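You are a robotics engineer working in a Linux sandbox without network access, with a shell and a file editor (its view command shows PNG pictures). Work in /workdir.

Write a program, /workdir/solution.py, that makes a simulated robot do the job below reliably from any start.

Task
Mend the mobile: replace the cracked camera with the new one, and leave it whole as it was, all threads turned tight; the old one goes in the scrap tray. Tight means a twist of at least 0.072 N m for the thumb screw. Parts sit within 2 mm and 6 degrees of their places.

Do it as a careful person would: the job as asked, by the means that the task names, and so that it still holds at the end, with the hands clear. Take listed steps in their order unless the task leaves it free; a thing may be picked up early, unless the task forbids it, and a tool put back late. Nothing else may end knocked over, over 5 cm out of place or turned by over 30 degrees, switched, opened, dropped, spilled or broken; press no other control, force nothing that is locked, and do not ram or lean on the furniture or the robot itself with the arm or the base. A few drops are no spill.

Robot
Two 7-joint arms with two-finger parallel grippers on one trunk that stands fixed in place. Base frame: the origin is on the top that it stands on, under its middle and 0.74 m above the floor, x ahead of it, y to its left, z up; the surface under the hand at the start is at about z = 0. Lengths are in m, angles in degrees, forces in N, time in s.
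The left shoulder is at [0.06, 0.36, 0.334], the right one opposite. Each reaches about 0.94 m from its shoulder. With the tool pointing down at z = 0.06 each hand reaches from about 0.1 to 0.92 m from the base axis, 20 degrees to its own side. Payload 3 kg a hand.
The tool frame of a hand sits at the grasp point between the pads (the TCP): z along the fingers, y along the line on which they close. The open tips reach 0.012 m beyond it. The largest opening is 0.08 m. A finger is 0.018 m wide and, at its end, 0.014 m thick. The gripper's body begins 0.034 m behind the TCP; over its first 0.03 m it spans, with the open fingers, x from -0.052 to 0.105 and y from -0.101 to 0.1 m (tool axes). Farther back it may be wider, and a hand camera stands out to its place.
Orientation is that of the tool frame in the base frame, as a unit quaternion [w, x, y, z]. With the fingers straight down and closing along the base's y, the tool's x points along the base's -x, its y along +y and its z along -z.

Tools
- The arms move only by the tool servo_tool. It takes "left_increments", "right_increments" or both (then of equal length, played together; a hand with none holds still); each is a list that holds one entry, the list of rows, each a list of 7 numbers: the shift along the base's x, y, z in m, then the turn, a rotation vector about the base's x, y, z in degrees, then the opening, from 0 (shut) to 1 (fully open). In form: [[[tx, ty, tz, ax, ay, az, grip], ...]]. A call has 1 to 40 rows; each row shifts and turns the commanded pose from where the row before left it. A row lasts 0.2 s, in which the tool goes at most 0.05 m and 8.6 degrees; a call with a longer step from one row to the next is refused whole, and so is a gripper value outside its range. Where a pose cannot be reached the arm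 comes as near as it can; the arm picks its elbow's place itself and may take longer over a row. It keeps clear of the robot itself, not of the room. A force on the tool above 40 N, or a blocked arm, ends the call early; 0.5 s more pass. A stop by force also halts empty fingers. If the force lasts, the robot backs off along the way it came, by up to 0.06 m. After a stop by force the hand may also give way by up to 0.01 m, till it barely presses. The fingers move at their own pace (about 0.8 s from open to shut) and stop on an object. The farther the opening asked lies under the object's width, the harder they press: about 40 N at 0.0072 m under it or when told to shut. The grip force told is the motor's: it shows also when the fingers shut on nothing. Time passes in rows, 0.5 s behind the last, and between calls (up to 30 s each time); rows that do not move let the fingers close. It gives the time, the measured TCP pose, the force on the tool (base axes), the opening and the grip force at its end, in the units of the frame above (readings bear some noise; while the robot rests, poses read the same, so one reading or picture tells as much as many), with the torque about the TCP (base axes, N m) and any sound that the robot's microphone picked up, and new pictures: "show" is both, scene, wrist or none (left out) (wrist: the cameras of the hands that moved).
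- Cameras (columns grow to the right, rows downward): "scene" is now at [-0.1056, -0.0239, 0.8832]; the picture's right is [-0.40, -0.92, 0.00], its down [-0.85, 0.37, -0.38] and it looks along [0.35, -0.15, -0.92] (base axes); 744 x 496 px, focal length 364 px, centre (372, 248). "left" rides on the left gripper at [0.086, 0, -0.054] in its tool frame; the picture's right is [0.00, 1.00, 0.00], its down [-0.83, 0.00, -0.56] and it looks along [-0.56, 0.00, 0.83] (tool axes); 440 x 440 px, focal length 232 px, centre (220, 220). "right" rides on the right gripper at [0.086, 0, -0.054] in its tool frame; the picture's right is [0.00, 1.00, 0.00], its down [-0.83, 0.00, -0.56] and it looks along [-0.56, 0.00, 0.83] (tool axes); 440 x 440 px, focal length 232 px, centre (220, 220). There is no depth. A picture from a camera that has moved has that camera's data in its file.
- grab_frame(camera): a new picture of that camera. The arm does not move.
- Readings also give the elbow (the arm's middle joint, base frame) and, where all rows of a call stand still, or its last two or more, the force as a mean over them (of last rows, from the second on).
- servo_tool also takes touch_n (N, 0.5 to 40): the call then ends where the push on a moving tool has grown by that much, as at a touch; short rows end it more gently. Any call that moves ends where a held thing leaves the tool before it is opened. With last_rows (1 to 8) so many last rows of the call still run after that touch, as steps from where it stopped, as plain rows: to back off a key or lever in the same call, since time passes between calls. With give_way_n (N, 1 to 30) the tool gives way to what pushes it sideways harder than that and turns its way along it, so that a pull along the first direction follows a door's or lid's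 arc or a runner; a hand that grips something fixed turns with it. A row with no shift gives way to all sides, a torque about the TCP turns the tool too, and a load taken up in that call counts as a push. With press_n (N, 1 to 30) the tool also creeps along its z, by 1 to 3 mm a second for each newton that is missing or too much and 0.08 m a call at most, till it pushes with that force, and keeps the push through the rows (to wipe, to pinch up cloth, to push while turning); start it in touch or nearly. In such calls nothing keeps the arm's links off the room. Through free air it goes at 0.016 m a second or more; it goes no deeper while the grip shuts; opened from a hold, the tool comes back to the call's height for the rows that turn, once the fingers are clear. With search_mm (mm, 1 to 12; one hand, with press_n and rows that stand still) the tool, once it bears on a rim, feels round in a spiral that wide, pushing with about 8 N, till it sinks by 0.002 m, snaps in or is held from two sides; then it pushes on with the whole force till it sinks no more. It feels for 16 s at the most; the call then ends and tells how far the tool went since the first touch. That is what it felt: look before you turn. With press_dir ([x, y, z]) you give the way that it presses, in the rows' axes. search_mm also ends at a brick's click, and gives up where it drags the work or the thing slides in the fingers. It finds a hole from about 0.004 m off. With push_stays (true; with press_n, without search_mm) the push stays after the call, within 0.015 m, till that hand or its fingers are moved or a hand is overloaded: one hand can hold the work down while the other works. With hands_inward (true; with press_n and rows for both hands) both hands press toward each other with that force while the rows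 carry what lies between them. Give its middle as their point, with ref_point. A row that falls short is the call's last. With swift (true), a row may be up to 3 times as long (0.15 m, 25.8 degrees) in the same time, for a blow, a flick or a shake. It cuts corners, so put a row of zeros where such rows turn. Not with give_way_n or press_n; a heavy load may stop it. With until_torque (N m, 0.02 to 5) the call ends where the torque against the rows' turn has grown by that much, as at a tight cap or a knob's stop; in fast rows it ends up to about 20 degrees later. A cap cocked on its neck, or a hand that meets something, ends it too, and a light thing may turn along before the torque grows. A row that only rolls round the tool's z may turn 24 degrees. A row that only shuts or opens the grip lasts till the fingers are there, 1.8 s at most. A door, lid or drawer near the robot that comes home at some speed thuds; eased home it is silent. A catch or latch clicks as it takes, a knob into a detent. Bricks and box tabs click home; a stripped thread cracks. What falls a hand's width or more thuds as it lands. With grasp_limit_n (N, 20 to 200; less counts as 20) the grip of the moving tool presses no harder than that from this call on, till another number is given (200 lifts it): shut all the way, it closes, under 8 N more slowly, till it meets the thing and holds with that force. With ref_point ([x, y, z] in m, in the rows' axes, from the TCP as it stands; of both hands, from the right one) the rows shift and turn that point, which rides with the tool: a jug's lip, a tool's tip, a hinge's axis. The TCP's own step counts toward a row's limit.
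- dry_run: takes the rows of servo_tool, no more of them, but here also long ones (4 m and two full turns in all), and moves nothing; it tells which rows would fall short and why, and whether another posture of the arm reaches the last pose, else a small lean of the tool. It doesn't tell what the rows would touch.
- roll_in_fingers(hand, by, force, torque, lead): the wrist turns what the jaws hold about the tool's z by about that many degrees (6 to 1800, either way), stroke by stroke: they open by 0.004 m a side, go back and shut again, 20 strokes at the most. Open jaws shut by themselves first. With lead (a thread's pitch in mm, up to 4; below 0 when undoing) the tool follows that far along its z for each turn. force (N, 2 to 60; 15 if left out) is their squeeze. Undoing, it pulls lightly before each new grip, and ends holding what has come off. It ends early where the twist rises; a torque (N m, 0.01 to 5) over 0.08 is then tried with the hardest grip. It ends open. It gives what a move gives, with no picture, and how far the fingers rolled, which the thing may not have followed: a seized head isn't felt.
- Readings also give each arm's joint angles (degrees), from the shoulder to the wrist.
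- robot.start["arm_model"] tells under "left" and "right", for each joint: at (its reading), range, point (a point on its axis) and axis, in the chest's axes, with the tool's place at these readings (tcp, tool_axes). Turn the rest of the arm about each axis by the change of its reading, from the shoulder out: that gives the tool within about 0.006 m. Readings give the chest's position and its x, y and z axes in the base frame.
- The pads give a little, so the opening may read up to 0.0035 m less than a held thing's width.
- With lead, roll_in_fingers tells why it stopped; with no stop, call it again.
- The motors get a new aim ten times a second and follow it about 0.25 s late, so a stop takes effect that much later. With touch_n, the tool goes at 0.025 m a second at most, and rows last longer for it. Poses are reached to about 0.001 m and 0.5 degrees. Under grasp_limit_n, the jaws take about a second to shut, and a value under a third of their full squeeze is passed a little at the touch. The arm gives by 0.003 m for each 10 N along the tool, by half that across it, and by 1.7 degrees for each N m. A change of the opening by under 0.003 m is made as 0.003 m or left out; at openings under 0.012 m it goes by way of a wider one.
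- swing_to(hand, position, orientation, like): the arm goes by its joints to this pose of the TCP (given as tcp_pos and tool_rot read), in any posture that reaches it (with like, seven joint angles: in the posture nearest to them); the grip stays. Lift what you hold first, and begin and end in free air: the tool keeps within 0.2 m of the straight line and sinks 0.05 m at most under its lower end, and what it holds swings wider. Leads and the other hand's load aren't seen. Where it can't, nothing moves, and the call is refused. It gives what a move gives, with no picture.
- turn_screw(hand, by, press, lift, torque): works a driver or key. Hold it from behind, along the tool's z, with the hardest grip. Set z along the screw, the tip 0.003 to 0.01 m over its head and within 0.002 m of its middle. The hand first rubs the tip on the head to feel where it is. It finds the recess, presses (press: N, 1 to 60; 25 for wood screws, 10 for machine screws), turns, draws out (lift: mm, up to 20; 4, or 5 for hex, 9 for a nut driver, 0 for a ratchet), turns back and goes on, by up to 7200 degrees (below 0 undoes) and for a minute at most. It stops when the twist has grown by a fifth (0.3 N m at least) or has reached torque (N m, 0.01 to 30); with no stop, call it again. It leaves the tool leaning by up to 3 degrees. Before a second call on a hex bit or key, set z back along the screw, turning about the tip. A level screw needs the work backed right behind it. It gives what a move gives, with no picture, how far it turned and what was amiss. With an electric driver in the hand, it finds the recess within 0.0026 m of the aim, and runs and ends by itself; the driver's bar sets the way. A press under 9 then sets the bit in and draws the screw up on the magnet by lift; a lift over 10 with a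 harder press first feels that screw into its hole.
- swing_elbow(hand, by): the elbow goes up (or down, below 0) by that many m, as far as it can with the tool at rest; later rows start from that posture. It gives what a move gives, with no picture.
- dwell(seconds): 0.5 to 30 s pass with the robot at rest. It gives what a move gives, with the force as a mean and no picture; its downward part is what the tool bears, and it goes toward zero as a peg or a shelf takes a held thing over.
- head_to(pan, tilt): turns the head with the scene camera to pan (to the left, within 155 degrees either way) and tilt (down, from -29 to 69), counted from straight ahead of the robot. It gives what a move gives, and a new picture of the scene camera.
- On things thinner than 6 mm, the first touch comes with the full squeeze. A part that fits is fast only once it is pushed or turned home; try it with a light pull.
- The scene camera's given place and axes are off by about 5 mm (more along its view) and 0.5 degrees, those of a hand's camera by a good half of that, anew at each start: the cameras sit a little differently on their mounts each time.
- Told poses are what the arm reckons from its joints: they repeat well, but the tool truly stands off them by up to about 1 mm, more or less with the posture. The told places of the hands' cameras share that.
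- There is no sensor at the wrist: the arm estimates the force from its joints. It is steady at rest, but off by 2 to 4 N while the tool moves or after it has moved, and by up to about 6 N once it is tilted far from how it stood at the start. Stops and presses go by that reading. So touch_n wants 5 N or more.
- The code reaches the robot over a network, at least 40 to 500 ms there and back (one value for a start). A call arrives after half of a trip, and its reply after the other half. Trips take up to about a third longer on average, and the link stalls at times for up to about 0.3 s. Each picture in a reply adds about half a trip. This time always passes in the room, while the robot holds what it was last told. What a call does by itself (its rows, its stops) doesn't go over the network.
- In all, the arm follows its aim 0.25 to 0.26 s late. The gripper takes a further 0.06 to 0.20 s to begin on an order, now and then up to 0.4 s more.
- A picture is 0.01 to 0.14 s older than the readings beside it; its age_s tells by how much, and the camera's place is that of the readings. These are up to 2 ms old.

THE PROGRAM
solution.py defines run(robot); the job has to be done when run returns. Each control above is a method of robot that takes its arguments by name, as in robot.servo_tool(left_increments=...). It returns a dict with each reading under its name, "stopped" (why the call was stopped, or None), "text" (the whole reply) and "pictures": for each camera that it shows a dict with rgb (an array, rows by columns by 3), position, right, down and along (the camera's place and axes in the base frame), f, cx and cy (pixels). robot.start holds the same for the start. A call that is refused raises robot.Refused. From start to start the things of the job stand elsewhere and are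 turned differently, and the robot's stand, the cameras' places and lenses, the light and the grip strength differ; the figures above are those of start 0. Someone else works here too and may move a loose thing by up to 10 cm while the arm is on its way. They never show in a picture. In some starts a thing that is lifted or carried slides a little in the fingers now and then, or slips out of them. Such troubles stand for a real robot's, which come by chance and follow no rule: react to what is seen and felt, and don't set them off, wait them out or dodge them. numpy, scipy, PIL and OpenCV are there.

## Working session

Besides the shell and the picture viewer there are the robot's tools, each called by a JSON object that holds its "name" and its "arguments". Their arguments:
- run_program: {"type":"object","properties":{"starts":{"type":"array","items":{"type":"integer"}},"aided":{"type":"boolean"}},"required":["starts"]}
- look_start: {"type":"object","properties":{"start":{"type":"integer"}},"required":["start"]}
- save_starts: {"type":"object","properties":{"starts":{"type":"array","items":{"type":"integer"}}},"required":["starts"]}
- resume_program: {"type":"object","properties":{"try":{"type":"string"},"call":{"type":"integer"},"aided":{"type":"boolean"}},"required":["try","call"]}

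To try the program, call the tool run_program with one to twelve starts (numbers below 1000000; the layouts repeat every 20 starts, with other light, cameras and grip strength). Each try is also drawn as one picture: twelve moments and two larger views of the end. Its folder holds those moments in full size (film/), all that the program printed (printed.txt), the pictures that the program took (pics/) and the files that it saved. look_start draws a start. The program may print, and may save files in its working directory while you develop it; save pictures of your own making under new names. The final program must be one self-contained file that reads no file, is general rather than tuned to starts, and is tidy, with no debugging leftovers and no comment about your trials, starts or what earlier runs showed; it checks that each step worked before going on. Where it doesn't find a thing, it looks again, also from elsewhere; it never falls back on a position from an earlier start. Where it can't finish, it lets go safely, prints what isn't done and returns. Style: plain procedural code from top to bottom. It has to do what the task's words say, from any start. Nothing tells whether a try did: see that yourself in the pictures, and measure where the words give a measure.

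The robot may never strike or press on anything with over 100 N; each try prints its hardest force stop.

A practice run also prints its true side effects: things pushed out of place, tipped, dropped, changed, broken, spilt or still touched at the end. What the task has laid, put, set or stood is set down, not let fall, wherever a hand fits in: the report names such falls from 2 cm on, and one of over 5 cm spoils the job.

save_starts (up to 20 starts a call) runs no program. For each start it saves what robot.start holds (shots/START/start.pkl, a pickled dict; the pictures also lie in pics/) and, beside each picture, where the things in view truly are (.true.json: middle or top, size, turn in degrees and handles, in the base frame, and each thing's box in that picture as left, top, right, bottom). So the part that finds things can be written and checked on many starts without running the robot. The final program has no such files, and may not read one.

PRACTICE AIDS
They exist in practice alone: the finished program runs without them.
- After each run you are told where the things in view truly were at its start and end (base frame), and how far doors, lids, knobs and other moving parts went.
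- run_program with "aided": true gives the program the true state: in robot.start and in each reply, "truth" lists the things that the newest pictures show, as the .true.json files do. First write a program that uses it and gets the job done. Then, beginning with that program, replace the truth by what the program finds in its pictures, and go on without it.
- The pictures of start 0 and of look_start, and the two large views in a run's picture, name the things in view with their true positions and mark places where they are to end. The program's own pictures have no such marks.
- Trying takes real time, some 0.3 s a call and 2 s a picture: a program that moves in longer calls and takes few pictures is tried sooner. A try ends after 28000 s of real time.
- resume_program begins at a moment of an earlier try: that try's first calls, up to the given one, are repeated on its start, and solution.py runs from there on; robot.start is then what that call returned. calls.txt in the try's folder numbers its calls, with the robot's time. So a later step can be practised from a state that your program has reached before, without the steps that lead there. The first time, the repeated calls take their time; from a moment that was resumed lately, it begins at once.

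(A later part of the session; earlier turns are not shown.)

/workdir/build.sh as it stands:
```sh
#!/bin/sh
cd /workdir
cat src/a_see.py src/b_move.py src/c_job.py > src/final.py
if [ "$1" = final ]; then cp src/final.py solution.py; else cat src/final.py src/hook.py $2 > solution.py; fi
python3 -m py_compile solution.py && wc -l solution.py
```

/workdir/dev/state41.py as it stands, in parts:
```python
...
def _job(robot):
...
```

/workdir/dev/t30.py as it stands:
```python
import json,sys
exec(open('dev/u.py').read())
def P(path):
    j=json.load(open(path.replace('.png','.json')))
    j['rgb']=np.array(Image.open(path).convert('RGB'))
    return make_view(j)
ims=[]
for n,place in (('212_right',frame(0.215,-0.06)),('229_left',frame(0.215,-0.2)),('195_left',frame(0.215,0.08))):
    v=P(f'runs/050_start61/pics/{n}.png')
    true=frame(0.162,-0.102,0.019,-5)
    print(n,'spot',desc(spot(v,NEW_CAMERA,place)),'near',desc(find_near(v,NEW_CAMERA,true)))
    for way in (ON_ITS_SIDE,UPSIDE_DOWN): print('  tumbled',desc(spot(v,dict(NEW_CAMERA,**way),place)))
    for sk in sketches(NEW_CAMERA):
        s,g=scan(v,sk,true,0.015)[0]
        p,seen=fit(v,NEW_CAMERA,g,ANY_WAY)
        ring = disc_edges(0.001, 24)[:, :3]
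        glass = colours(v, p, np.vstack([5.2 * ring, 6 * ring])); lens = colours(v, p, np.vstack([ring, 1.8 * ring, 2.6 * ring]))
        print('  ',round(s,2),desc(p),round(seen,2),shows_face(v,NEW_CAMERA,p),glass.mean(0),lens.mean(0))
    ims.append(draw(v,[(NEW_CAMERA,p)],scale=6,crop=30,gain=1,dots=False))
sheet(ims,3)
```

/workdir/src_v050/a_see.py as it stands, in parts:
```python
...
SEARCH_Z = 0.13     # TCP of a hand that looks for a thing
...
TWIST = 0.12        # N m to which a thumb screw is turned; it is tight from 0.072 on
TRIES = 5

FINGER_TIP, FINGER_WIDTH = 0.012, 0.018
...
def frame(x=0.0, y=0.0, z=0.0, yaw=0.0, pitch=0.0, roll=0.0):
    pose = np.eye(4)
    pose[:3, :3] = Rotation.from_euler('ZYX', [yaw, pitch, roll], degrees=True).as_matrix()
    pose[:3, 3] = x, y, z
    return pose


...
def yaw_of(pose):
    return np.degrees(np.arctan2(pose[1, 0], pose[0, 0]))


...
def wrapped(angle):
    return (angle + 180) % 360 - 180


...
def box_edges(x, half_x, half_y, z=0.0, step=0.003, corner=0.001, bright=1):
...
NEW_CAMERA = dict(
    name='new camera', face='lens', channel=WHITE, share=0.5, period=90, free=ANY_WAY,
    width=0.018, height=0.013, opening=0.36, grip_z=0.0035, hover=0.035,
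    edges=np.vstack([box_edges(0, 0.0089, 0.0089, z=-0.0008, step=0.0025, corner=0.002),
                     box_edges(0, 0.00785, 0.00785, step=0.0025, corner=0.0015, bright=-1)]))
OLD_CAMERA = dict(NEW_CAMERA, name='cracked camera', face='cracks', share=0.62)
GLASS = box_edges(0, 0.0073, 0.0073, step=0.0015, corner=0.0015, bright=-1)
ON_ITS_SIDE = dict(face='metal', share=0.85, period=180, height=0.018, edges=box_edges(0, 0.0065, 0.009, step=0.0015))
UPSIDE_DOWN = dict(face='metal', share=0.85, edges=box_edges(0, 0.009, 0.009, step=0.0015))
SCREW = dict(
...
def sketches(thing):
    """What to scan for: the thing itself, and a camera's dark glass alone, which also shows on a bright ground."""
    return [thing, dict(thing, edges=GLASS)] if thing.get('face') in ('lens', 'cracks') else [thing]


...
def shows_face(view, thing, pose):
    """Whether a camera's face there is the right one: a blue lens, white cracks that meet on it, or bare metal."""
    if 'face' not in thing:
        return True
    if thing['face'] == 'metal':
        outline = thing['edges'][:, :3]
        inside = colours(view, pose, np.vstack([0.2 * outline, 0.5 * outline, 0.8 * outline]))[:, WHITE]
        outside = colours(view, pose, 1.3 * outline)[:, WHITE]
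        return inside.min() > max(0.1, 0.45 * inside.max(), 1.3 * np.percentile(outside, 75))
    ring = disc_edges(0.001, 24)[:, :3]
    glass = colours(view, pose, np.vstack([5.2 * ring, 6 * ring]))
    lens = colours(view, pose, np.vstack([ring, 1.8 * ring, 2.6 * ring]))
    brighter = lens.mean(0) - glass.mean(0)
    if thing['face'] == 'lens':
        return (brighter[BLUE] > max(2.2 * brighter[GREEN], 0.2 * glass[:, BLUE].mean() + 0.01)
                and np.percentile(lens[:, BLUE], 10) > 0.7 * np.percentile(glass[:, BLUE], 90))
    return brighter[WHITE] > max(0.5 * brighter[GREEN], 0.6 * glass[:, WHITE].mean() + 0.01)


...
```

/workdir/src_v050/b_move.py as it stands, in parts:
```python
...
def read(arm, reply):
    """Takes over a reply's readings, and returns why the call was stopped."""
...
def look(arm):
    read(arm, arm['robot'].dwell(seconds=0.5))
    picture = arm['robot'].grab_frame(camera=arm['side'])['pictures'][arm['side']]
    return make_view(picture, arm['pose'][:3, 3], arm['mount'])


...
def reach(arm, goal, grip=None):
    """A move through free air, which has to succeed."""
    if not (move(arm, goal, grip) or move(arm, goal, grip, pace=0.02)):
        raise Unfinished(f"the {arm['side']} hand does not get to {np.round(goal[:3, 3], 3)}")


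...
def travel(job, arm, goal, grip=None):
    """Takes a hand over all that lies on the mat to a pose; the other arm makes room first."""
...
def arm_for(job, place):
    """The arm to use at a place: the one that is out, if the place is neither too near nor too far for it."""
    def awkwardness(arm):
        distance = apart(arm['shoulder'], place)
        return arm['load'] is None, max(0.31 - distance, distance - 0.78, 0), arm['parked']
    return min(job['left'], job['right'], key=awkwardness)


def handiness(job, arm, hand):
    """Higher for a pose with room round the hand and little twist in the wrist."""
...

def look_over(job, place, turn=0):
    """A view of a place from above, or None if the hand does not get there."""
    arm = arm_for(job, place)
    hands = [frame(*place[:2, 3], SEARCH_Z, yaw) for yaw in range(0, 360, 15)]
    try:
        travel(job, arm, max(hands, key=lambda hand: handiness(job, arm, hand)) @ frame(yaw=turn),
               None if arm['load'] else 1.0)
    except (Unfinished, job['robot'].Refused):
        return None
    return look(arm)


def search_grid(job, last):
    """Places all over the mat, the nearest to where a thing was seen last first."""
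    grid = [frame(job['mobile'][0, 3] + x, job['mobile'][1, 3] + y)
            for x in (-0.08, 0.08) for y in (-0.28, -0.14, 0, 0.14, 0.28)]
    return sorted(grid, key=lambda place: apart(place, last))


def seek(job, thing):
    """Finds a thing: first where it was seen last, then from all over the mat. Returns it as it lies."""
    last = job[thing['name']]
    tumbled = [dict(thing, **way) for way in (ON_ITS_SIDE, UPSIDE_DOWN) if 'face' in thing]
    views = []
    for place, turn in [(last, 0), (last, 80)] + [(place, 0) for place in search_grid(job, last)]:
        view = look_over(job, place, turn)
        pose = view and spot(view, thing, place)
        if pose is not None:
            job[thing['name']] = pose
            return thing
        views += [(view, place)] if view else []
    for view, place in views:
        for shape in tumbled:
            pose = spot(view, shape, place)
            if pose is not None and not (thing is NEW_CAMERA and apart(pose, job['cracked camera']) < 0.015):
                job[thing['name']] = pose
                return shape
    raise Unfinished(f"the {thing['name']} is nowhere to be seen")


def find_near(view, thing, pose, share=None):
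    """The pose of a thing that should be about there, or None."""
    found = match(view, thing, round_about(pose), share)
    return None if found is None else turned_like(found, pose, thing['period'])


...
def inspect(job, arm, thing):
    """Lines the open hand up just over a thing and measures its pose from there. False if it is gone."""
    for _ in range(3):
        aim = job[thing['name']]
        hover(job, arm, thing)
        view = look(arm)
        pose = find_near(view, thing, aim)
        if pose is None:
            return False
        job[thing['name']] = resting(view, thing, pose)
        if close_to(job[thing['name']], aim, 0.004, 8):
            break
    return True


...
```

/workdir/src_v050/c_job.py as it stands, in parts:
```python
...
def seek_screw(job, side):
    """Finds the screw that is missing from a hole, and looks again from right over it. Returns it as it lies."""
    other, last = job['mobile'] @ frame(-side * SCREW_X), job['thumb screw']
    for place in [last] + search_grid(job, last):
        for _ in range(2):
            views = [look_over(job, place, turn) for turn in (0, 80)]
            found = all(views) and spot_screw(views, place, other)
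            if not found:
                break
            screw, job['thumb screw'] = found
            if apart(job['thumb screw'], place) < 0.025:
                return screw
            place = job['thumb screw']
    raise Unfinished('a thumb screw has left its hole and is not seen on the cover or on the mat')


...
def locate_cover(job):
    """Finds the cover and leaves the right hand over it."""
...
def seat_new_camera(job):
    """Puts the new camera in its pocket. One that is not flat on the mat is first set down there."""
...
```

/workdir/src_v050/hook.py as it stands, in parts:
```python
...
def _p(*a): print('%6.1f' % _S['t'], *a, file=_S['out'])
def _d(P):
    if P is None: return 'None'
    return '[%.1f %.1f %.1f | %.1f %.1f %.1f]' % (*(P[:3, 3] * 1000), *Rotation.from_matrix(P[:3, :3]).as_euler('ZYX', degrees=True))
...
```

View /workdir/dev/m.png

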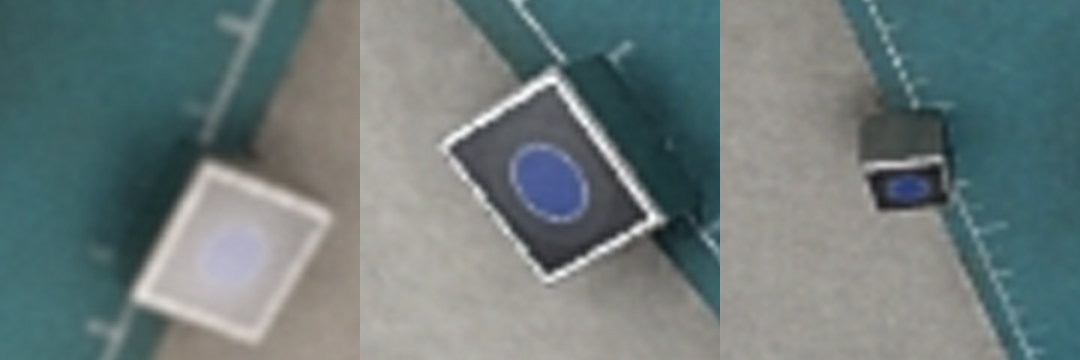

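```bash
cd /workdir && cat dev/ed.py && cat > /tmp/e1.py <<'EOF'
def sub(path, old, new):
    s = open(path).read()
    assert s.count(old) == 1, (path, old, s.count(old))
    open(path, 'w').write(s.replace(old, new))
A, B, C = 'src/a_see.py', 'src/b_move.py', 'src/c_job.py'
sub(A, """GLASS = box_edges(0, 0.0073, 0.0073, step=0.0015, corner=0.0015, bright=-1)
""", """GLASS = box_edges(0, 0.0073, 0.0073, step=0.0015, corner=0.0015, bright=-1)
CASING = box_edges(0, 0.009, 0.009, step=0.0015)
""")
sub(A, "UPSIDE_DOWN = dict(face='metal', share=0.85, edges=box_edges(0, 0.009, 0.009, step=0.0015))",
       "UPSIDE_DOWN = dict(face='metal', share=0.85, edges=CASING)")
sub(A, '''    """What to scan for: the thing itself, and a camera's dark glass alone, which also shows on a bright ground."""
    return [thing, dict(thing, edges=GLASS)] if thing.get('face') in ('lens', 'cracks') else [thing]
''', '''    """What to scan for: the thing itself; of a camera also what is left to see on a bright ground, or in glare."""
    parts = [GLASS, CASING] if thing.get('face') in ('lens', 'cracks') else []
    return [thing] + [dict(thing, edges=edges) for edges in parts]
''')
sub(A, """        return inside.min() > max(0.1, 0.45 * inside.max(), 1.3 * np.percentile(outside, 75))
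""", """        return (inside.min() > max(0.1, 0.45 * inside.max(), 1.3 * np.percentile(outside, 75))
                and not shows_face(view, NEW_CAMERA, pose))
""")
sub(B, '''def look_over(job, place, turn=0):
    """A view of a place from above, or None if the hand does not get there."""
    arm = arm_for(job, place)
    hands = [frame(*place[:2, 3], SEARCH_Z, yaw) for yaw in range(0, 360, 15)]
    try:
        travel(job, arm, max(hands, key=lambda hand: handiness(job, arm, hand)) @ frame(yaw=turn),
               None if arm['load'] else 1.0)
    except (Unfinished, job['robot'].Refused):
        return None
    return look(arm)
''', '''def look_over(job, place, turn):
    """A view of a place from above, at least so far round from the handiest; None if the hand does not get there."""
    arm = arm_for(job, place)
    hands = [frame(*place[:2, 3], SEARCH_Z, yaw) for yaw in range(0, 360, 15)]
    hands.sort(key=lambda hand: -handiness(job, arm, hand))
    hand = next(hand for hand in hands if abs(wrapped(yaw_of(hand) - yaw_of(hands[0]))) >= turn)
    try:
        travel(job, arm, hand, None if arm['load'] else 1.0)
    except (Unfinished, job['robot'].Refused):
        return None
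    return look(arm)


def look_aside(job, arm):
    """A view with the hand turned aside for a moment, so that what glared in the last one does not."""
    here = arm['pose']
    reach(arm, max(here @ frame(yaw=-45), here @ frame(yaw=45), key=lambda hand: handiness(job, arm, hand)))
    view = look(arm)
    reach(arm, here)
    return view
''')
sub(B, """    for place, turn in [(last, 0), (last, 80)] + [(place, 0) for place in search_grid(job, last)]:
""", """    for place, turn in [(place, turn) for places in ([last], search_grid(job, last))
                        for turn in SEARCH_TURNS for place in places]:
""")
sub(B, """        pose = find_near(view, thing, aim)
        if pose is None:
            return False
""", """        pose = find_near(view, thing, aim)
        if pose is None:
            view = look_aside(job, arm)
            pose = find_near(view, thing, aim)
        if pose is None:
            return False
""")
sub(C, "for turn in (0, 80)]", "for turn in SEARCH_TURNS]")
sub(A, """TRIES = 5
""", """SEARCH_TURNS = 0, 80
TRIES = 5
""")
EOF
(time python3 dev/t25.py 046 047 048 > /tmp/before.txt) 2>&1 | grep real; cat /tmp/before.txt; python3 /tmp/e1.py && ./build.sh && (time python3 dev/t25.py 046 047 048 > /tmp/after.txt) 2>&1 | grep real; cat /tmp/after.txt; ls runs | tail -40 | tr '\n' ' '; nproc
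```

```text
def sub(s, old, new):
    assert s.count(old) == 1, (s.count(old), old)
    return s.replace(old, new)
def between(s, a, b, new):
    i = s.index(a); j = s.index(b, i + 1) if b else len(s)
    return s[:i] + new + s[j:]
real	4m6.836s
[(('far cracked camera', 'hit'), 38), (('far cracked camera', 'miss'), 1), (('far cracked camera', 'none'), 76), (('far new camera', 'hit'), 57), (('far new camera', 'none'), 58), (('near cracked camera', 'hit'), 16), (('near cracked camera', 'none'), 69), (('near new camera', 'hit'), 23), (('near new camera', 'none'), 62)]
time 1.1480249999999999 3.36
far cracked camera miss 048_start43:27 None [ 0.22 -0.2   0.02] 2.75
1340 solution.py
Still running in the background as job /tmp/bash_jobs.1000/bbbe181f40aa (pid 9594).
```

```bash
cd /workdir && tail -n 8 /tmp/bash_jobs.1000/bbbe181f40aa/stdout; python3 dev/t30.py | grep -v "^   [0-9]"; awk 'length>120' src/final.py; cat dev/state41.py
```

```text
real	5m59.014s
[(('far cracked camera', 'FALSE'), 3), (('far cracked camera', 'hit'), 38), (('far cracked camera', 'miss'), 1), (('far cracked camera', 'none'), 73), (('far new camera', 'hit'), 57), (('far new camera', 'none'), 58), (('near cracked camera', 'hit'), 16), (('near cracked camera', 'none'), 69), (('near new camera', 'hit'), 23), (('near new camera', 'none'), 62)]
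time 1.693675 4.82
far cracked camera FALSE 046_start7:24 [274.05 -23.    23.07 177.04  -6.96   2.28] [ 0.16 -0.21  0.02] 4.07
far cracked camera FALSE 046_start7:27 [289.02   1.78  17.3   86.45 -20.97  -0.73] [ 0.16 -0.21  0.02] 4.1
far cracked camera FALSE 046_start7:28 [287.62 -22.66  29.41 179.44   7.64  18.8 ] [ 0.16 -0.21  0.02] 3.7
far cracked camera miss 048_start43:27 None [ 0.22 -0.2   0.02] 4.43
033_start21 034_start21 035_start21 036_start14 036_start25 036_start38 036_start7 037_start7 038_start7 039_start7 040_start7 041_start7 042_start41 043_start41 044_start41 045_start7 046_start7 047_start40 047_start42 047_start51 047_start53 048_start43 048_start47 048_start48 048_start49 048_start50 048_start59 049_start64 049_start65 049_start66 049_start72 049_start74 049_start75 050_start60 050_start61 050_start62 050_start63 050_start76 050_start77 050_start78 2
212_right spot [ 167.12 -103.21   20.42   -4.79   -0.43   -1.22] near [ 167.12 -103.21   20.43   -4.79   -0.44   -1.22]
  tumbled None
  tumbled None
229_left spot [ 158.73 -106.86   14.28   -4.54    2.82   -0.67] near [ 158.73 -106.86   14.28   -4.54    2.82   -0.67]
  tumbled None
  tumbled None
195_left spot None near [ 163.22 -100.21   18.88   -7.05    0.95    8.58]
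  tumbled None
  tumbled None
MOUNT=np.array([-0.0014471505879293592, 0.0004944522415709688, 0.0016906608633656549, -0.0033402046790239385, -0.0009011889516501127, 0.0007238130768423725])
MOUNT_L=np.array([-0.0020921543473049167, -0.00016156094897270371, -0.0019497920414662307, -0.0026085104297704984, -0.001006478233435786, 0.0024947028756912896])
def _job(robot):
    job = dict(robot=robot, left=make_arm(robot, 'left'), right=make_arm(robot, 'right'))
    job['left'].update(mount=MOUNT_L, parked=job['left']['pose'][2,3] > 0.4)
    job['right'].update(mount=MOUNT, parked=job['right']['pose'][2,3] > 0.4)
    job['mobile'] = frame(0.2949, 0.0803, COVER_Z, -89.4)
    job['cover'] = frame(0.2959, 0.2506, 0.0232, -89.9)
    job['back'] = 0.5
    job['scrap tray'] = frame(0.2542, -0.1128, TRAY_FLOOR_Z, 66.4)
    job['cracked camera'] = frame(0.2545, -0.1113, 0.0239, -54.2)
    job['new camera'] = frame(0.1617, -0.1019, 0.019, -5.8)
    return job
```

```bash
cd /workdir && python3 - <<'EOF'
p='src/a_see.py'; s=open(p).read()
old="""    parts = [GLASS, CASING] if thing.get('face') in ('lens', 'cracks') else []
"""
assert s.count(old)==1
open(p,'w').write(s.replace(old,"""    parts = dict(lens=[GLASS, CASING], cracks=[GLASS]).get(thing.get('face'), [])
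"""))
EOF
cat > dev/x_aside.py <<'EOF'

exec(open('/dev/null').read()) if False else None
EOF
cat dev/state41.py > dev/x_aside.py; cat >> dev/x_aside.py <<'EOF'
_fn = find_near
_K = dict(n=0)
def find_near(view, thing, pose, share=None):
    if _sys._getframe(1).f_code.co_name == 'inspect':
        _K['n'] += 1
        if _K['n'] % 2:
            _p('(close view thrown away)'); return None
    return _fn(view, thing, pose, share)
def _run(robot):
    job = _job(robot)
    job['new camera'] = frame(0.36, 0.2, 0.019)
    seat_new_camera(job)
    locate_cover(job)
    print('done', _d(job['new camera']), _d(job['cover']))
EOF
./build.sh hook dev/x_aside.py; sed -n 178,184p runs/042_start41/calls.txt
```

```text
1367 solution.py
178 324.1 s servo_tool
179 325.2 s servo_tool
180 327.2 s servo_tool
181 328.2 s dwell
182 331.4 s servo_tool
183 332.4 s dwell
184 333.2 s servo_tool
```

{"name": "resume_program", "arguments": {"try": "042_start41", "call": 181, "aided": true}}

```text
start 41: the program ran to its end; ended at 476 s after 88 calls; force stops 0; side effects: none; picture: runs/051_start41/film.png
truly, at the start (base frame, m): new camera middle [0.162, -0.102, 0.013], turned -5.0 degrees; yellow back cover middle [0.295, 0.08, 0.023], turned -90.0 degrees; scrap top [0.254, -0.112, 0.01], turned -114.0 degrees; rugged mobile leaflet middle [0.578, 0.106, 0.133], turned -89.0 degrees; scrap tray middle [0.254, -0.112, 0.017], turned -114.0 degrees; rugged mobile middle [0.295, 0.08, 0.018], turned -90.0 degrees; teal work mat middle [0.31, 0.08, 0.008], turned -90.0 degrees
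truly, at the end (base frame, m): thick phone battery middle [0.294, 0.098, 0.021], turned -89.0 degrees; new camera middle [0.295, 0.048, 0.022], turned 90.0 degrees; yellow back cover middle [0.296, 0.251, 0.015], turned -90.0 degrees; thumb screw middle [0.296, 0.306, 0.024], turned 99.0 degrees; thumb screw middle [0.297, 0.195, 0.024], turned 96.0 degrees; cracked camera middle [0.254, -0.112, 0.017], turned -54.0 degrees; scrap top [0.254, -0.112, 0.01], turned -114.0 degrees; rugged mobile middle [0.295, 0.081, 0.018], turned -89.0 degrees; teal work mat middle [0.31, 0.08, 0.008], turned -90.0 degrees; rugged mobile leaflet middle [0.578, 0.106, 0.133], turned -89.0 degrees; scrap tray middle [0.254, -0.112, 0.017], turned -114.0 degrees
done [295.2 48.0 28.0 | -90.0 0.0 0.0] [296.1 250.6 22.9 | -89.9 -0.1 0.1]
```

```bash
cd /workdir && grep -v "^ *[0-9.]*   #" runs/051_start41/trace.txt | cut -c1-190; grep look_aside runs/051_start41/trace.txt | cut -c1-170; ./build.sh
```

```text
 333.7 v0 spot seek<seat_new_camera new camera None 0.73 true [([0.161, -0.101], 0.019, -7.0, 0)]
 341.9 v1 spot seek<seat_new_camera new camera None 0.75 true [([0.161, -0.101], 0.019, -7.0, 0)]
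 348.3 v2 spot seek<seat_new_camera new camera None 0.75 true [([0.161, -0.101], 0.019, -7.0, 0)]
 355.1 v3 spot seek<seat_new_camera new camera None 0.85 true [([0.161, -0.101], 0.019, -7.0, 0)]
 367.2 v4 spot seek<seat_new_camera new camera None 0.73 true [([0.161, -0.101], 0.019, -7.0, 0)]
 380.7 v5 spot seek<seat_new_camera new camera None 0.73 true [([0.161, -0.101], 0.019, -7.0, 0)]
 388.6 v6 spot seek<seat_new_camera new camera None 0.77 true [([0.161, -0.101], 0.019, -7.0, 0)]
 401.9 v7 spot seek<seat_new_camera new camera None 0.98 true [([0.161, -0.101], 0.019, -7.0, 0)]
 410.4 v8 spot seek<seat_new_camera new camera [162.6 -98.9 21.7 | -6.6 -0.3 0.2] 0.83 true [([0.161, -0.101], 0.019, -7.0, 0)]
 413.4 v9 match look_inside<seat_new_camera open mobile [294.7 80.5 32.0 | -89.5 0.0 0.0] 0.96 true [([0.295, 0.081], 0.029, -89.0, 0)]
 413.4 = look_inside [294.8 80.5 32.0 | -89.4 0.0 0.0]
 418.6 (close view thrown away)
 424.4 v11 find_near find_near<inspect<seat_new_camera new camera [160.8 -100.3 19.0 | -7.2 1.8 0.6] 0.87 true [([0.161, -0.101], 0.019, -7.0, 0)]
 424.4 = inspect (True, 'lens', 0.013, '[161.0 -100.4 19.0 | -7.7 0.0 0.0]')
 431.5 = check_load (True, '[-0.7 0.0 -3.4 | 0.0 0.0 0.0]')
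 435.8 = check_load (True, '[-0.7 0.0 -3.4 | 0.0 0.0 0.0]')
 442.8 = set_down (True, '[295.1 47.5 28.0 | -89.4 0.0 0.0]')
 446.1 v12 spot seek<seat_new_camera new camera [295.5 48.7 30.5 | -89.9 -2.2 -0.9] 1.00 true [([0.295, 0.048], 0.028, 90.0, 0)]
 448.7 v13 match look_inside<seat_new_camera open mobile [294.8 80.4 32.0 | -89.4 0.0 0.0] 0.93 true [([0.295, 0.081], 0.029, -89.0, 0)]
 448.7 = look_inside [294.9 80.3 32.0 | -89.4 0.0 0.0]
 451.2 (close view thrown away)
 455.9 v15 find_near find_near<inspect<seat_new_camera new camera [296.0 48.8 29.7 | -89.8 -1.2 -0.5] 0.87 true [([0.295, 0.048], 0.028, 90.0, 0)]
 455.9 = inspect (True, 'lens', 0.013, '[295.2 48.0 28.0 | -90.0 0.0 0.0]')
 465.5 v16 spot seek<locate_cover cover [296.2 250.5 23.3 | -89.9 -0.2 0.0] 0.99 true [([0.296, 0.251], 0.023, -90.0, 0)]
 470.6 (close view thrown away)
 476.1 v18 find_near find_near<inspect<locate_cover cover [296.1 250.6 22.9 | -89.9 -0.1 0.1] 0.98 true [([0.296, 0.251], 0.023, -90.0, 0)]
 476.1 = inspect (True, None, 0.017, '[296.1 250.6 22.9 | -89.9 -0.1 0.1]')
 420.8   #45 move<reach<look_aside l [0.1633, -0.0983, 0.0603] w 0.0285 F [-0.1, 1.4, 1.2] J [34, 26, 38, 140, -40, 25, -126] 
 424.4   #48 move<reach<look_aside l [0.1635, -0.0979, 0.0598] w 0.0285 F [1.2, 0.1, 0.5] J [42, 23, 31, 141, -32, 22, -87] 
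 453.0   #70 move<reach<look_aside l [0.2953, 0.0487, 0.0693] w 0.0289 F [0.2, 0.4, 0.9] J [27, 11, 22, 157, -17, 14, -69] 
 455.9   #73 move<reach<look_aside l [0.2955, 0.049, 0.069] w 0.0289 F [0.7, 0.5, 0.3] J [36, 10, 15, 157, -12, 13, -28] 
 472.5   #84 move<reach<look_aside r [0.2967, 0.2502, 0.0724] w 0.0799 F [-0.7, -0.7, 1.0] J [64, 39, 6, 102, -6, 40, -63] 
 476.1   #87 move<reach<look_aside r [0.2949, 0.2501, 0.0714] w 0.0799 F [-0.4, -0.5, 0.5] J [73, 39, -4, 102, 3, 39, -23] 
1340 solution.py
```

{"name": "run_program", "arguments": {"starts": [67,68,69,70,71,73,79,81,83,85,87,89], "aided": false}}

```text
start 67: the program ran to its end; ended at 662 s after 279 calls; force stops 0; side effects: none; picture: runs/052_start67/film.png
truly, at the start (base frame, m): new camera middle [0.192, -0.084, 0.013], turned -132.0 degrees; yellow back cover middle [0.295, -0.02, 0.023], turned -90.0 degrees; thumb screw middle [0.295, 0.036, 0.032], turned -90.0 degrees; thumb screw middle [0.295, -0.075, 0.032], turned -90.0 degrees; scrap top [0.165, -0.209, 0.01], turned 30.0 degrees; rugged mobile leaflet middle [0.578, -0.037, 0.133], turned -91.0 degrees; teal work mat middle [0.31, -0.02, 0.008], turned -90.0 degrees; rugged mobile middle [0.295, -0.02, 0.018], turned -90.0 degrees
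truly, at the end (base frame, m): thick phone battery middle [0.295, -0.002, 0.021], turned -91.0 degrees; new camera middle [0.294, -0.053, 0.022], turned -91.0 degrees; yellow back cover middle [0.295, -0.02, 0.023], turned -91.0 degrees; thumb screw middle [0.296, 0.036, 0.032], turned 30.0 degrees; thumb screw middle [0.294, -0.075, 0.032], turned 98.0 degrees; cracked camera middle [0.166, -0.21, 0.017], turned -120.0 degrees; scrap top [0.165, -0.209, 0.01], turned 30.0 degrees
The mobile is mended.

start 68: the program ran to its end; ended at 633 s after 297 calls; force stops 0; side effects: none; picture: runs/052_start68/film.png
truly, at the start (base frame, m): new camera middle [0.304, -0.187, 0.013], turned -146.0 degrees; yellow back cover middle [0.345, 0.03, 0.023], turned -90.0 degrees; scrap top [0.425, -0.19, 0.01], turned -90.0 degrees; rugged mobile leaflet middle [0.632, 0.037, 0.133], turned -91.0 degrees; scrap tray middle [0.425, -0.19, 0.017], turned -90.0 degrees; teal work mat middle [0.36, 0.03, 0.008], turned -90.0 degrees; rugged mobile middle [0.345, 0.03, 0.018], turned -90.0 degrees
truly, at the end (base frame, m): thick phone battery middle [0.345, 0.048, 0.021], turned -91.0 degrees; new camera middle [0.344, -0.003, 0.022], turned -91.0 degrees; yellow back cover middle [0.345, 0.031, 0.023], turned -91.0 degrees; thumb screw middle [0.344, -0.025, 0.032], turned 95.0 degrees; cracked camera middle [0.424, -0.192, 0.017], turned -15.0 degrees; scrap top [0.425, -0.19, 0.01], turned -90.0 degrees
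The mobile is mended.

start 69: the program ran to its end; ended at 620 s after 269 calls; force stops 0; side effects: none; picture: runs/052_start69/film.png
truly, at the start (base frame, m): new camera middle [0.211, 0.045, 0.013], turned -114.0 degrees; yellow back cover middle [0.295, -0.02, 0.023], turned -90.0 degrees; thumb screw middle [0.295, 0.036, 0.032], turned -90.0 degrees; thumb screw middle [0.295, -0.075, 0.032], turned -90.0 degrees; scrap top [0.258, -0.246, 0.01], turned 33.0 degrees; rugged mobile leaflet middle [0.578, 0.007, 0.133], turned -90.0 degrees; scrap tray middle [0.258, -0.246, 0.017], turned 33.0 degrees; teal work mat middle [0.31, -0.02, 0.008], turned -90.0 degrees; rugged mobile middle [0.295, -0.02, 0.018], turned -90.0 degrees
truly, at the end (base frame, m): thick phone battery middle [0.295, -0.003, 0.021], turned -90.0 degrees; new camera middle [0.295, -0.054, 0.022], turned -91.0 degrees; yellow back cover middle [0.294, -0.02, 0.023], turned -90.0 degrees; thumb screw middle [0.294, -0.076, 0.032], turned 100.0 degrees; cracked camera middle [0.258, -0.247, 0.017], turned -102.0 degrees; scrap top [0.258, -0.246, 0.01], turned 33.0 degrees
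The mobile is mended.

start 70: the program ran to its end; ended at 659 s after 291 calls; force stops 0; side effects: none; picture: runs/052_start70/film.png
truly, at the start (base frame, m): new camera middle [0.254, -0.102, 0.013], turned -179.0 degrees; yellow back cover middle [0.295, 0.03, 0.023], turned -90.0 degrees; thumb screw middle [0.295, 0.086, 0.032], turned -90.0 degrees; thumb screw middle [0.295, -0.025, 0.032], turned -90.0 degrees; scrap top [0.23, -0.195, 0.01], turned 170.0 degrees; rugged mobile leaflet middle [0.575, 0.03, 0.133], turned -90.0 degrees; scrap tray middle [0.23, -0.195, 0.017], turned 170.0 degrees
truly, at the end (base frame, m): thick phone battery middle [0.295, 0.048, 0.021], turned -91.0 degrees; new camera middle [0.295, -0.003, 0.022], turned 179.0 degrees; yellow back cover middle [0.295, 0.03, 0.023], turned -91.0 degrees; thumb screw middle [0.296, 0.086, 0.032], turned 93.0 degrees; thumb screw middle [0.294, -0.025, 0.032], turned 103.0 degrees; cracked camera middle [0.228, -0.195, 0.017], turned -116.0 degrees; scrap top [0.23, -0.195, 0.01], turned 170.0 degrees
The mobile is mended.

start 71: the program ran to its end; ended at 690 s after 361 calls; force stops 0; side effects: none; picture: runs/052_start71/film.png
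truly, at the start (base frame, m): new camera middle [0.24, 0.124, 0.013], turned 154.0 degrees; yellow back cover middle [0.295, 0.08, 0.023], turned -90.0 degrees; scrap top [0.261, -0.162, 0.01], turned 136.0 degrees; rugged mobile leaflet middle [0.582, 0.065, 0.133], turned -88.0 degrees; scrap tray middle [0.261, -0.162, 0.017], turned 136.0 degrees; teal work mat middle [0.31, 0.08, 0.008], turned -90.0 degrees; rugged mobile middle [0.295, 0.08, 0.018], turned -90.0 degrees
truly, at the end (base frame, m): thick phone battery middle [0.296, 0.098, 0.021], turned -91.0 degrees; new camera middle [0.295, 0.047, 0.022], turned 89.0 degrees; yellow back cover middle [0.295, 0.08, 0.023], turned -91.0 degrees; thumb screw middle [0.294, 0.025, 0.032], turned 106.0 degrees; cracked camera middle [0.263, -0.161, 0.017], turned -119.0 degrees; scrap top [0.261, -0.162, 0.01], turned 136.0 degrees
The mobile is mended.

start 73: the program ran to its end; ended at 597 s after 284 calls; force stops 0; side effects: none; picture: runs/052_start73/film.png
truly, at the start (base frame, m): new camera middle [0.255, -0.166, 0.013], turned -139.0 degrees; yellow back cover middle [0.295, 0.08, 0.023], turned -90.0 degrees; scrap top [0.375, -0.14, 0.01], turned -90.0 degrees; rugged mobile leaflet middle [0.584, 0.063, 0.133], turned -89.0 degrees; scrap tray middle [0.375, -0.14, 0.017], turned -90.0 degrees; teal work mat middle [0.31, 0.08, 0.008], turned -90.0 degrees; rugged mobile middle [0.295, 0.08, 0.018], turned -90.0 degrees
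truly, at the end (base frame, m): thick phone battery middle [0.296, 0.098, 0.021], turned -91.0 degrees; new camera middle [0.295, 0.047, 0.022], turned -91.0 degrees; yellow back cover middle [0.295, 0.08, 0.023], turned -91.0 degrees; cracked camera middle [0.375, -0.14, 0.017], turned -29.0 degrees; scrap top [0.375, -0.14, 0.01], turned -90.0 degrees
The mobile is mended.

start 79: the program ran to its end; ended at 577 s after 275 calls; force stops 0; side effects: none; picture: runs/052_start79/film.png
truly, at the start (base frame, m): new camera middle [0.224, 0.124, 0.013], turned 28.0 degrees; yellow back cover middle [0.295, 0.03, 0.023], turned -90.0 degrees; thumb screw middle [0.295, 0.086, 0.032], turned -90.0 degrees; thumb screw middle [0.295, -0.025, 0.032], turned -90.0 degrees; scrap top [0.255, -0.204, 0.01], turned -71.0 degrees; rugged mobile leaflet middle [0.575, 0.03, 0.133], turned -90.0 degrees; scrap tray middle [0.255, -0.204, 0.017], turned -71.0 degrees; teal work mat middle [0.31, 0.03, 0.008], turned -90.0 degrees; rugged mobile middle [0.295, 0.03, 0.018], turned -90.0 degrees
truly, at the end (base frame, m): yellow back cover middle [0.295, 0.029, 0.023], turned -91.0 degrees; thumb screw middle [0.296, 0.085, 0.032], turned 97.0 degrees; thumb screw middle [0.294, -0.026, 0.032], turned 98.0 degrees; cracked camera middle [0.255, -0.206, 0.017], turned -131.0 degrees; scrap top [0.255, -0.204, 0.01], turned -71.0 degrees
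The mobile is mended.

start 81: the program ran to its end; ended at 679 s after 301 calls; force stops 0; side effects: none; picture: runs/052_start81/film.png
truly, at the start (base frame, m): new camera middle [0.162, -0.102, 0.013], turned -5.0 degrees; yellow back cover middle [0.295, 0.08, 0.023], turned -90.0 degrees; scrap top [0.254, -0.112, 0.01], turned -114.0 degrees; rugged mobile leaflet middle [0.578, 0.106, 0.133], turned -89.0 degrees; teal work mat middle [0.31, 0.08, 0.008], turned -90.0 degrees; rugged mobile middle [0.295, 0.08, 0.018], turned -90.0 degrees
truly, at the end (base frame, m): thick phone battery middle [0.295, 0.098, 0.021], turned -90.0 degrees; new camera middle [0.295, 0.047, 0.022], turned 89.0 degrees; yellow back cover middle [0.296, 0.08, 0.023], turned -91.0 degrees; cracked camera middle [0.255, -0.112, 0.017], turned -55.0 degrees; scrap top [0.254, -0.112, 0.01], turned -114.0 degrees
The mobile is mended.

start 83: the program ran to its end; ended at 597 s after 288 calls; force stops 0; side effects: none; picture: runs/052_start83/film.png
truly, at the start (base frame, m): new camera middle [0.294, -0.124, 0.013], turned 69.0 degrees; yellow back cover middle [0.345, -0.02, 0.023], turned -90.0 degrees; thumb screw middle [0.345, 0.036, 0.032], turned -90.0 degrees; scrap top [0.216, -0.203, 0.01], turned 13.0 degrees; rugged mobile leaflet middle [0.64, -0.025, 0.133], turned -90.0 degrees; teal work mat middle [0.36, -0.02, 0.008], turned -90.0 degrees; rugged mobile middle [0.345, -0.02, 0.018], turned -90.0 degrees
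truly, at the end (base frame, m): thick phone battery middle [0.346, -0.003, 0.021], turned -91.0 degrees; new camera middle [0.345, -0.054, 0.022], turned 89.0 degrees; yellow back cover middle [0.345, -0.021, 0.023], turned -91.0 degrees; thumb screw middle [0.344, -0.076, 0.032], turned 91.0 degrees; cracked camera middle [0.216, -0.203, 0.017], turned -106.0 degrees; scrap top [0.216, -0.203, 0.01], turned 13.0 degrees
The mobile is mended.

start 85: the program ran to its end; ended at 571 s after 271 calls; force stops 0; side effects: none; picture: runs/052_start85/film.png
truly, at the start (base frame, m): new camera middle [0.204, -0.112, 0.013], turned -80.0 degrees; yellow back cover middle [0.295, 0.03, 0.023], turned -90.0 degrees; thumb screw middle [0.295, 0.086, 0.032], turned -90.0 degrees; thumb screw middle [0.295, -0.025, 0.032], turned -90.0 degrees; scrap top [0.375, -0.19, 0.01], turned -90.0 degrees; rugged mobile leaflet middle [0.588, 0.023, 0.133], turned -90.0 degrees; scrap tray middle [0.375, -0.19, 0.017], turned -90.0 degrees; teal work mat middle [0.31, 0.03, 0.008], turned -90.0 degrees; rugged mobile middle [0.295, 0.03, 0.018], turned -90.0 degrees
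truly, at the end (base frame, m): thick phone battery middle [0.296, 0.048, 0.021], turned -90.0 degrees; new camera middle [0.296, -0.004, 0.022], turned -90.0 degrees; yellow back cover middle [0.296, 0.029, 0.023], turned -91.0 degrees; thumb screw middle [0.296, 0.085, 0.032], turned 94.0 degrees; thumb screw middle [0.295, -0.026, 0.032], turned 101.0 degrees; cracked camera middle [0.374, -0.19, 0.017], turned -15.0 degrees; scrap top [0.375, -0.19, 0.01], turned -90.0 degrees
The mobile is mended.

start 87: the program ran to its end; ended at 560 s after 265 calls; force stops 0; side effects: none; picture: runs/052_start87/film.png
truly, at the start (base frame, m): new camera middle [0.192, -0.084, 0.013], turned -132.0 degrees; yellow back cover middle [0.295, -0.02, 0.023], turned -90.0 degrees; thumb screw middle [0.295, 0.036, 0.032], turned -90.0 degrees; thumb screw middle [0.295, -0.075, 0.032], turned -90.0 degrees; scrap top [0.165, -0.209, 0.01], turned 30.0 degrees; rugged mobile leaflet middle [0.578, -0.037, 0.133], turned -91.0 degrees; teal work mat middle [0.31, -0.02, 0.008], turned -90.0 degrees; rugged mobile middle [0.295, -0.02, 0.018], turned -90.0 degrees; scrap tray middle [0.165, -0.209, 0.017], turned 30.0 degrees
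truly, at the end (base frame, m): thick phone battery middle [0.296, -0.002, 0.021], turned -90.0 degrees; new camera middle [0.296, -0.054, 0.022], turned -90.0 degrees; yellow back cover middle [0.296, -0.021, 0.023], turned -90.0 degrees; thumb screw middle [0.296, 0.035, 0.032], turned 90.0 degrees; thumb screw middle [0.295, -0.076, 0.032], turned 91.0 degrees; cracked camera middle [0.164, -0.21, 0.017], turned -120.0 degrees; scrap top [0.165, -0.209, 0.01], turned 30.0 degrees
The mobile is mended.

start 89: the program ran to its end; ended at 598 s after 285 calls; force stops 0; side effects: none; picture: runs/052_start89/film.png
truly, at the start (base frame, m): new camera middle [0.211, 0.045, 0.013], turned -114.0 degrees; yellow back cover middle [0.295, -0.02, 0.023], turned -90.0 degrees; thumb screw middle [0.295, 0.036, 0.032], turned -90.0 degrees; thumb screw middle [0.295, -0.075, 0.032], turned -90.0 degrees; scrap top [0.258, -0.246, 0.01], turned 33.0 degrees; rugged mobile leaflet middle [0.578, 0.007, 0.133], turned -90.0 degrees; scrap tray middle [0.258, -0.246, 0.017], turned 33.0 degrees; teal work mat middle [0.31, -0.02, 0.008], turned -90.0 degrees; rugged mobile middle [0.295, -0.02, 0.018], turned -90.0 degrees
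truly, at the end (base frame, m): thick phone battery middle [0.295, -0.002, 0.021], turned -90.0 degrees; new camera middle [0.294, -0.053, 0.022], turned -90.0 degrees; yellow back cover middle [0.294, -0.019, 0.023], turned -90.0 degrees; thumb screw middle [0.294, 0.036, 0.032], turned 107.0 degrees; thumb screw middle [0.294, -0.075, 0.032], turned 97.0 degrees; cracked camera middle [0.258, -0.248, 0.017], turned -102.0 degrees; scrap top [0.258, -0.246, 0.01], turned 33.0 degrees
The mobile is mended.
```

```bash
cd /workdir && cat > dev/brief.py <<'EOF'
import sys,re
for d in sys.argv[1:]:
    L=open(d+'/trace.txt').read().split('\n')
    h=[re.search(r"look_at_screw \(('?[\w.]+)",l).group(1).strip("'") for l in L if '= look_at_screw' in l]
    odd=[l[:150] for l in L if re.search(r"comes_free False|check_load \(False|inspect \(False|set_down \(False|= spot_screw|shows_tray \((np\.)?False|look_aside.*None",l)]
    none=[l.split()[3].split('<')[0]+':'+l.split()[4] for l in L if re.search(r" None [01]\.",l)]
    stops=[re.sub(r'J \[[^]]*\]','',l)[:190] for l in L if '!!' in l and 'set_down' not in l and 'rose to the torque' not in l]
    sounds=[l[:20]+l[l.index('>>'):][:150] for l in L if '>>' in l and re.search('thud|click|crack|sound|left the tool|slid',l[l.index('>>'):])]
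    print(d[5:],'screws',' '.join(h),'| torque',sum('rose to the torque' in l for l in L),'| line_up',sum('<line_up' in l for l in L),'| aside',sum('look_aside' in l and '#' in l for l in L)//2,'| none',len(none),set(none) or '')
    for l in odd+stops+sounds: print('    ',l)
EOF
python3 dev/brief.py runs/052_*
```

```text
052_start67 screws 8.4 8.7 12.5 12.8 12.7 8.7 12.3 8.7 | torque 2 | line_up 13 | aside 0 | none 0 
052_start68 screws 8.5 8.4 12.8 13.0 13.1 8.8 13.0 8.8 | torque 2 | line_up 8 | aside 0 | none 4 {'seek:new'}
052_start69 screws 8.4 8.7 12.6 12.9 13.0 9.0 12.9 8.7 | torque 2 | line_up 5 | aside 0 | none 0 
052_start70 screws 8.5 8.5 12.5 12.9 12.9 8.9 12.5 8.2 | torque 2 | line_up 4 | aside 1 | none 2 {'inspect:new'}
      334.8 = inspect (False, 'lens', 0.013, '[254.9 -99.5 24.1 | 91.4 2.6 0.2]')
052_start71 screws 8.7 8.4 12.7 12.3 12.4 8.6 13.1 9.1 | torque 2 | line_up 18 | aside 0 | none 1 {'check_load:cover'}
      361.3 = check_load (False, '[0.4 -0.3 2.2 | 179.9 0.2 0.2]')
      310.1   #162 move<take<seat_new_camera r [0.2392, 0.125, 0.0253] w 0.029 F [-1.0, 0.2, 1.2]  !! stopped in row 6 (right hand): the force on the tool changed by as much as was asked; the com
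      360.2   #202 move<carry<lower_cover r [0.2939, 0.1523, 0.0545] w 0.0257 F [-0.2, 0.6, -1.2]  !! stopped in row 6 (right hand): the held thing left the tool; the commanded pose is now the me
052_start73 screws 8.6 8.7 12.8 12.7 12.6 8.1 12.6 8.4 | torque 2 | line_up 10 | aside 0 | none 0 
052_start79 screws 8.6 8.4 12.7 12.4 12.2 8.4 12.7 8.6 | torque 2 | line_up 7 | aside 0 | none 0 
052_start81 screws 8.7 8.3 12.5 12.3 12.3 8.2 12.5 8.2 | torque 2 | line_up 4 | aside 0 | none 7 {'seek:new'}
052_start83 screws 8.4 8.7 12.8 12.9 12.7 9.0 13.0 8.7 | torque 2 | line_up 23 | aside 0 | none 0 
052_start85 screws 8.3 8.5 12.1 13.0 12.9 8.5 12.2 8.1 | torque 2 | line_up 9 | aside 0 | none 0 
052_start87 screws 8.4 8.8 12.5 12.8 12.6 8.5 12.3 8.1 | torque 2 | line_up 3 | aside 0 | none 0 
052_start89 screws 8.5 8.6 12.6 12.7 12.6 8.9 12.4 8.4 | torque 2 | line_up 14 | aside 0 | none 0 
```

```bash
cd /workdir && grep -v "^ *[0-9.]*   #" runs/052_start70/trace.txt | awk '$1>310 && $1<385' | cut -c1-150; echo; grep -v "^ *[0-9.]*   #" runs/052_start71/trace.txt | awk '$1>305 && $1<500' | grep -E "= |spot" | cut -c1-140; echo; grep -E "= inspect.*lens" runs/052_start79/trace.txt; grep "= look_inside" runs/052_start79/trace.txt | tail -1
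```

```text
 311.4 = set_down (True, '[228.9 -194.0 23.0 | -115.3 0.0 0.0]')
 314.3 v25 spot seek<scrap_old_camera cracked camera [228.9 -192.8 25.9 | -115.1 -2.5 0.0] 1.00 true []
 317.2 v26 spot seek<scrap_old_camera scrap tray [228.9 -194.0 10.0 | 169.7 0.0 0.0] 0.00 true []
 320.3 v27 spot seek<seat_new_camera new camera [254.9 -99.5 24.1 | 91.4 2.6 0.2] 0.83 true []
 323.9 v28 match look_inside<seat_new_camera open mobile [294.4 31.0 32.0 | -88.9 0.0 0.0] 0.90 true []
 323.9 = look_inside [294.5 30.9 32.0 | -88.9 0.0 0.0]
 328.3 v29 find_near inspect<seat_new_camera new camera None 0.40 true []
 334.8 v30 find_near inspect<seat_new_camera new camera None 0.12 true []
 334.8 = inspect (False, 'lens', 0.013, '[254.9 -99.5 24.1 | 91.4 2.6 0.2]')
 338.5 v31 spot seek<seat_new_camera new camera [329.5 -121.3 22.5 | 101.3 4.3 0.3] 0.88 true []
 342.1 v32 match look_inside<seat_new_camera open mobile [294.3 31.0 32.0 | -89.0 0.0 0.0] 0.89 true []
 342.1 = look_inside [294.4 30.9 32.0 | -89.0 0.0 0.0]
 346.3 v33 find_near inspect<seat_new_camera new camera [330.3 -123.2 19.8 | 102.2 3.2 -0.9] 0.88 true []
 349.6 v34 find_near inspect<seat_new_camera new camera [330.6 -124.0 19.1 | 102.3 4.4 -0.3] 0.88 true []
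 349.6 = inspect (True, 'lens', 0.013, '[330.5 -123.6 19.0 | 102.2 0.0 0.0]')
 358.2 = check_load (True, '[0.2 0.0 -3.5 | 0.0 0.0 0.0]')
 361.6 = check_load (True, '[0.2 0.0 -3.5 | 0.0 0.0 0.0]')
 369.4 = set_down (True, '[295.0 -2.1 28.0 | -89.0 0.0 0.0]')
 373.2 v35 spot seek<seat_new_camera new camera [296.0 -0.3 32.6 | -88.6 -2.1 0.7] 0.87 true []
 376.6 v36 match look_inside<seat_new_camera open mobile [294.3 30.8 32.0 | -88.9 0.0 0.0] 0.90 true []
 376.6 = look_inside [294.4 30.9 32.0 | -88.9 0.0 0.0]
 379.7 v37 find_near inspect<seat_new_camera new camera [295.4 -1.8 28.8 | -88.8 -3.4 0.3] 0.88 true []
 382.9 v38 find_near inspect<seat_new_camera new camera [295.5 -1.3 29.3 | -88.9 -2.6 -1.2] 0.88 true []
 382.9 = inspect (True, 'lens', 0.013, '[295.5 -2.1 28.0 | -88.7 0.0 0.0]')

 306.3 = inspect (True, 'lens', 0.013, '[239.2 124.6 19.0 | 64.0 0.0 0.0]')
 314.6 = check_load (True, '[0.1 0.0 -6.3 | 0.0 0.0 0.0]')
 318.1 = check_load (True, '[0.1 0.0 -6.3 | 0.0 0.0 0.0]')
 325.0 = set_down (True, '[294.6 47.0 28.0 | 90.1 0.0 0.0]')
 327.1 v29 spot seek<seat_new_camera new camera [294.5 47.1 27.9 | 88.8 -1.7 -0.4] 1.00 true []
 329.7 = look_inside [294.6 80.0 32.0 | -90.0 0.0 0.0]
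 333.1 = inspect (True, 'lens', 0.013, '[294.7 46.7 28.0 | 88.5 0.0 0.0]')
 337.9 = look_inside [294.5 80.0 32.0 | -90.0 0.0 0.0]
 342.0 v33 spot seek<locate_cover<put_on_cover cover [295.0 250.7 23.1 | -89.1 -0.2 -0.1] 0.99 true []
 347.4 = inspect (True, None, 0.017, '[294.8 250.7 23.1 | -89.1 0.0 -0.0]')
 357.1 = check_load (True, '[0.4 -0.3 2.2 | 179.9 0.2 0.2]')
 361.3 = check_load (False, '[0.4 -0.3 2.2 | 179.9 0.2 0.2]')
 363.4 v36 spot seek<locate_cover<put_on_cover cover [294.4 188.5 33.5 | -89.8 -9.2 -0.1] 0.96 true []
 368.0 = inspect (True, None, 0.017, '[294.6 188.3 33.4 | -89.8 -9.3 -0.0]')
 378.0 = free_spot [294.5 326.0 23.0 | -90.0 0.0 0.0]
 382.6 v40 spot seek<locate_cover<take_off_cover cover [294.3 188.5 33.5 | -89.8 -9.2 -0.1] 0.98 true []
 387.4 = inspect (True, None, 0.017, '[294.5 188.3 33.5 | -89.8 -9.3 -0.2]')
 396.9 = check_load (True, '[0.7 -0.3 1.8 | 179.9 0.4 0.0]')
 402.5 = check_load (True, '[0.7 -0.3 1.9 | 179.9 0.6 0.2]')
 410.6 = release cover at [294.4 326.9 23.0 | -89.9 0.1 0.0]
 413.1 = set_down (True, '[294.5 326.0 23.0 | -90.0 0.0 0.0]')
 416.4 v44 spot seek<locate_cover<take_off_cover cover [301.4 324.9 23.3 | -87.4 -0.2 -0.1] 0.99 true []
 422.1 = inspect (True, None, 0.017, '[301.3 325.1 23.2 | -87.4 0.1 -0.1]')
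 426.5 v46 spot seek<seat_new_camera<put_on_cover new camera [294.4 47.4 27.6 | 88.9 -2.1 0.3] 1.00 true []
 429.1 = look_inside [294.5 79.9 32.0 | -90.0 0.0 0.0]
 432.2 = inspect (True, 'lens', 0.013, '[294.5 47.2 28.0 | 89.2 0.0 0.0]')
 436.9 = look_inside [294.5 80.2 32.0 | -90.1 0.0 0.0]
 441.0 v50 spot seek<locate_cover<put_on_cover cover [301.4 324.7 23.3 | -87.4 -0.1 -0.1] 0.98 true []
 446.6 = inspect (True, None, 0.017, '[301.4 325.0 23.1 | -87.4 0.1 -0.2]')
 456.2 = check_load (True, '[0.3 -0.3 1.3 | 180.0 0.2 -0.1]')
 462.7 = check_load (True, '[0.3 -0.3 1.3 | -180.0 -0.0 -0.1]')
 467.4 = check_load (True, '[0.3 -0.3 1.3 | 180.0 -0.0 -0.1]')
 484.6 = line_up ('[294.5 80.2 40.0 | -90.1 0.0 0.0]', '[294.8 80.1 39.8 | -90.1 -0.0 0.1]', '[0.3 -0.1 1.3 | -180.0 -0.0 -0.1]')
 484.6 = release cover at [294.8 80.1 39.8 | -90.1 -0.0 0.1]
 489.3 v56 spot seek<locate_cover<put_on_cover cover [294.8 79.6 31.9 | -90.0 -0.1 -0.1] 0.94 true []
 492.9 = inspect (True, None, 0.017, '[294.6 79.8 32.0 | -90.0 -0.0 -0.1]')
 497.8 = look_at_screw ('12.7', [])

 306.6 = inspect (True, 'lens', 0.013, '[224.1 124.2 19.0 | 27.6 0.0 0.0]')
 331.9 = inspect (True, 'lens', 0.013, '[295.2 -2.4 28.0 | 89.9 0.0 0.0]')
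 336.6 = look_inside [295.0 30.3 32.0 | -89.8 0.0 0.0]
```

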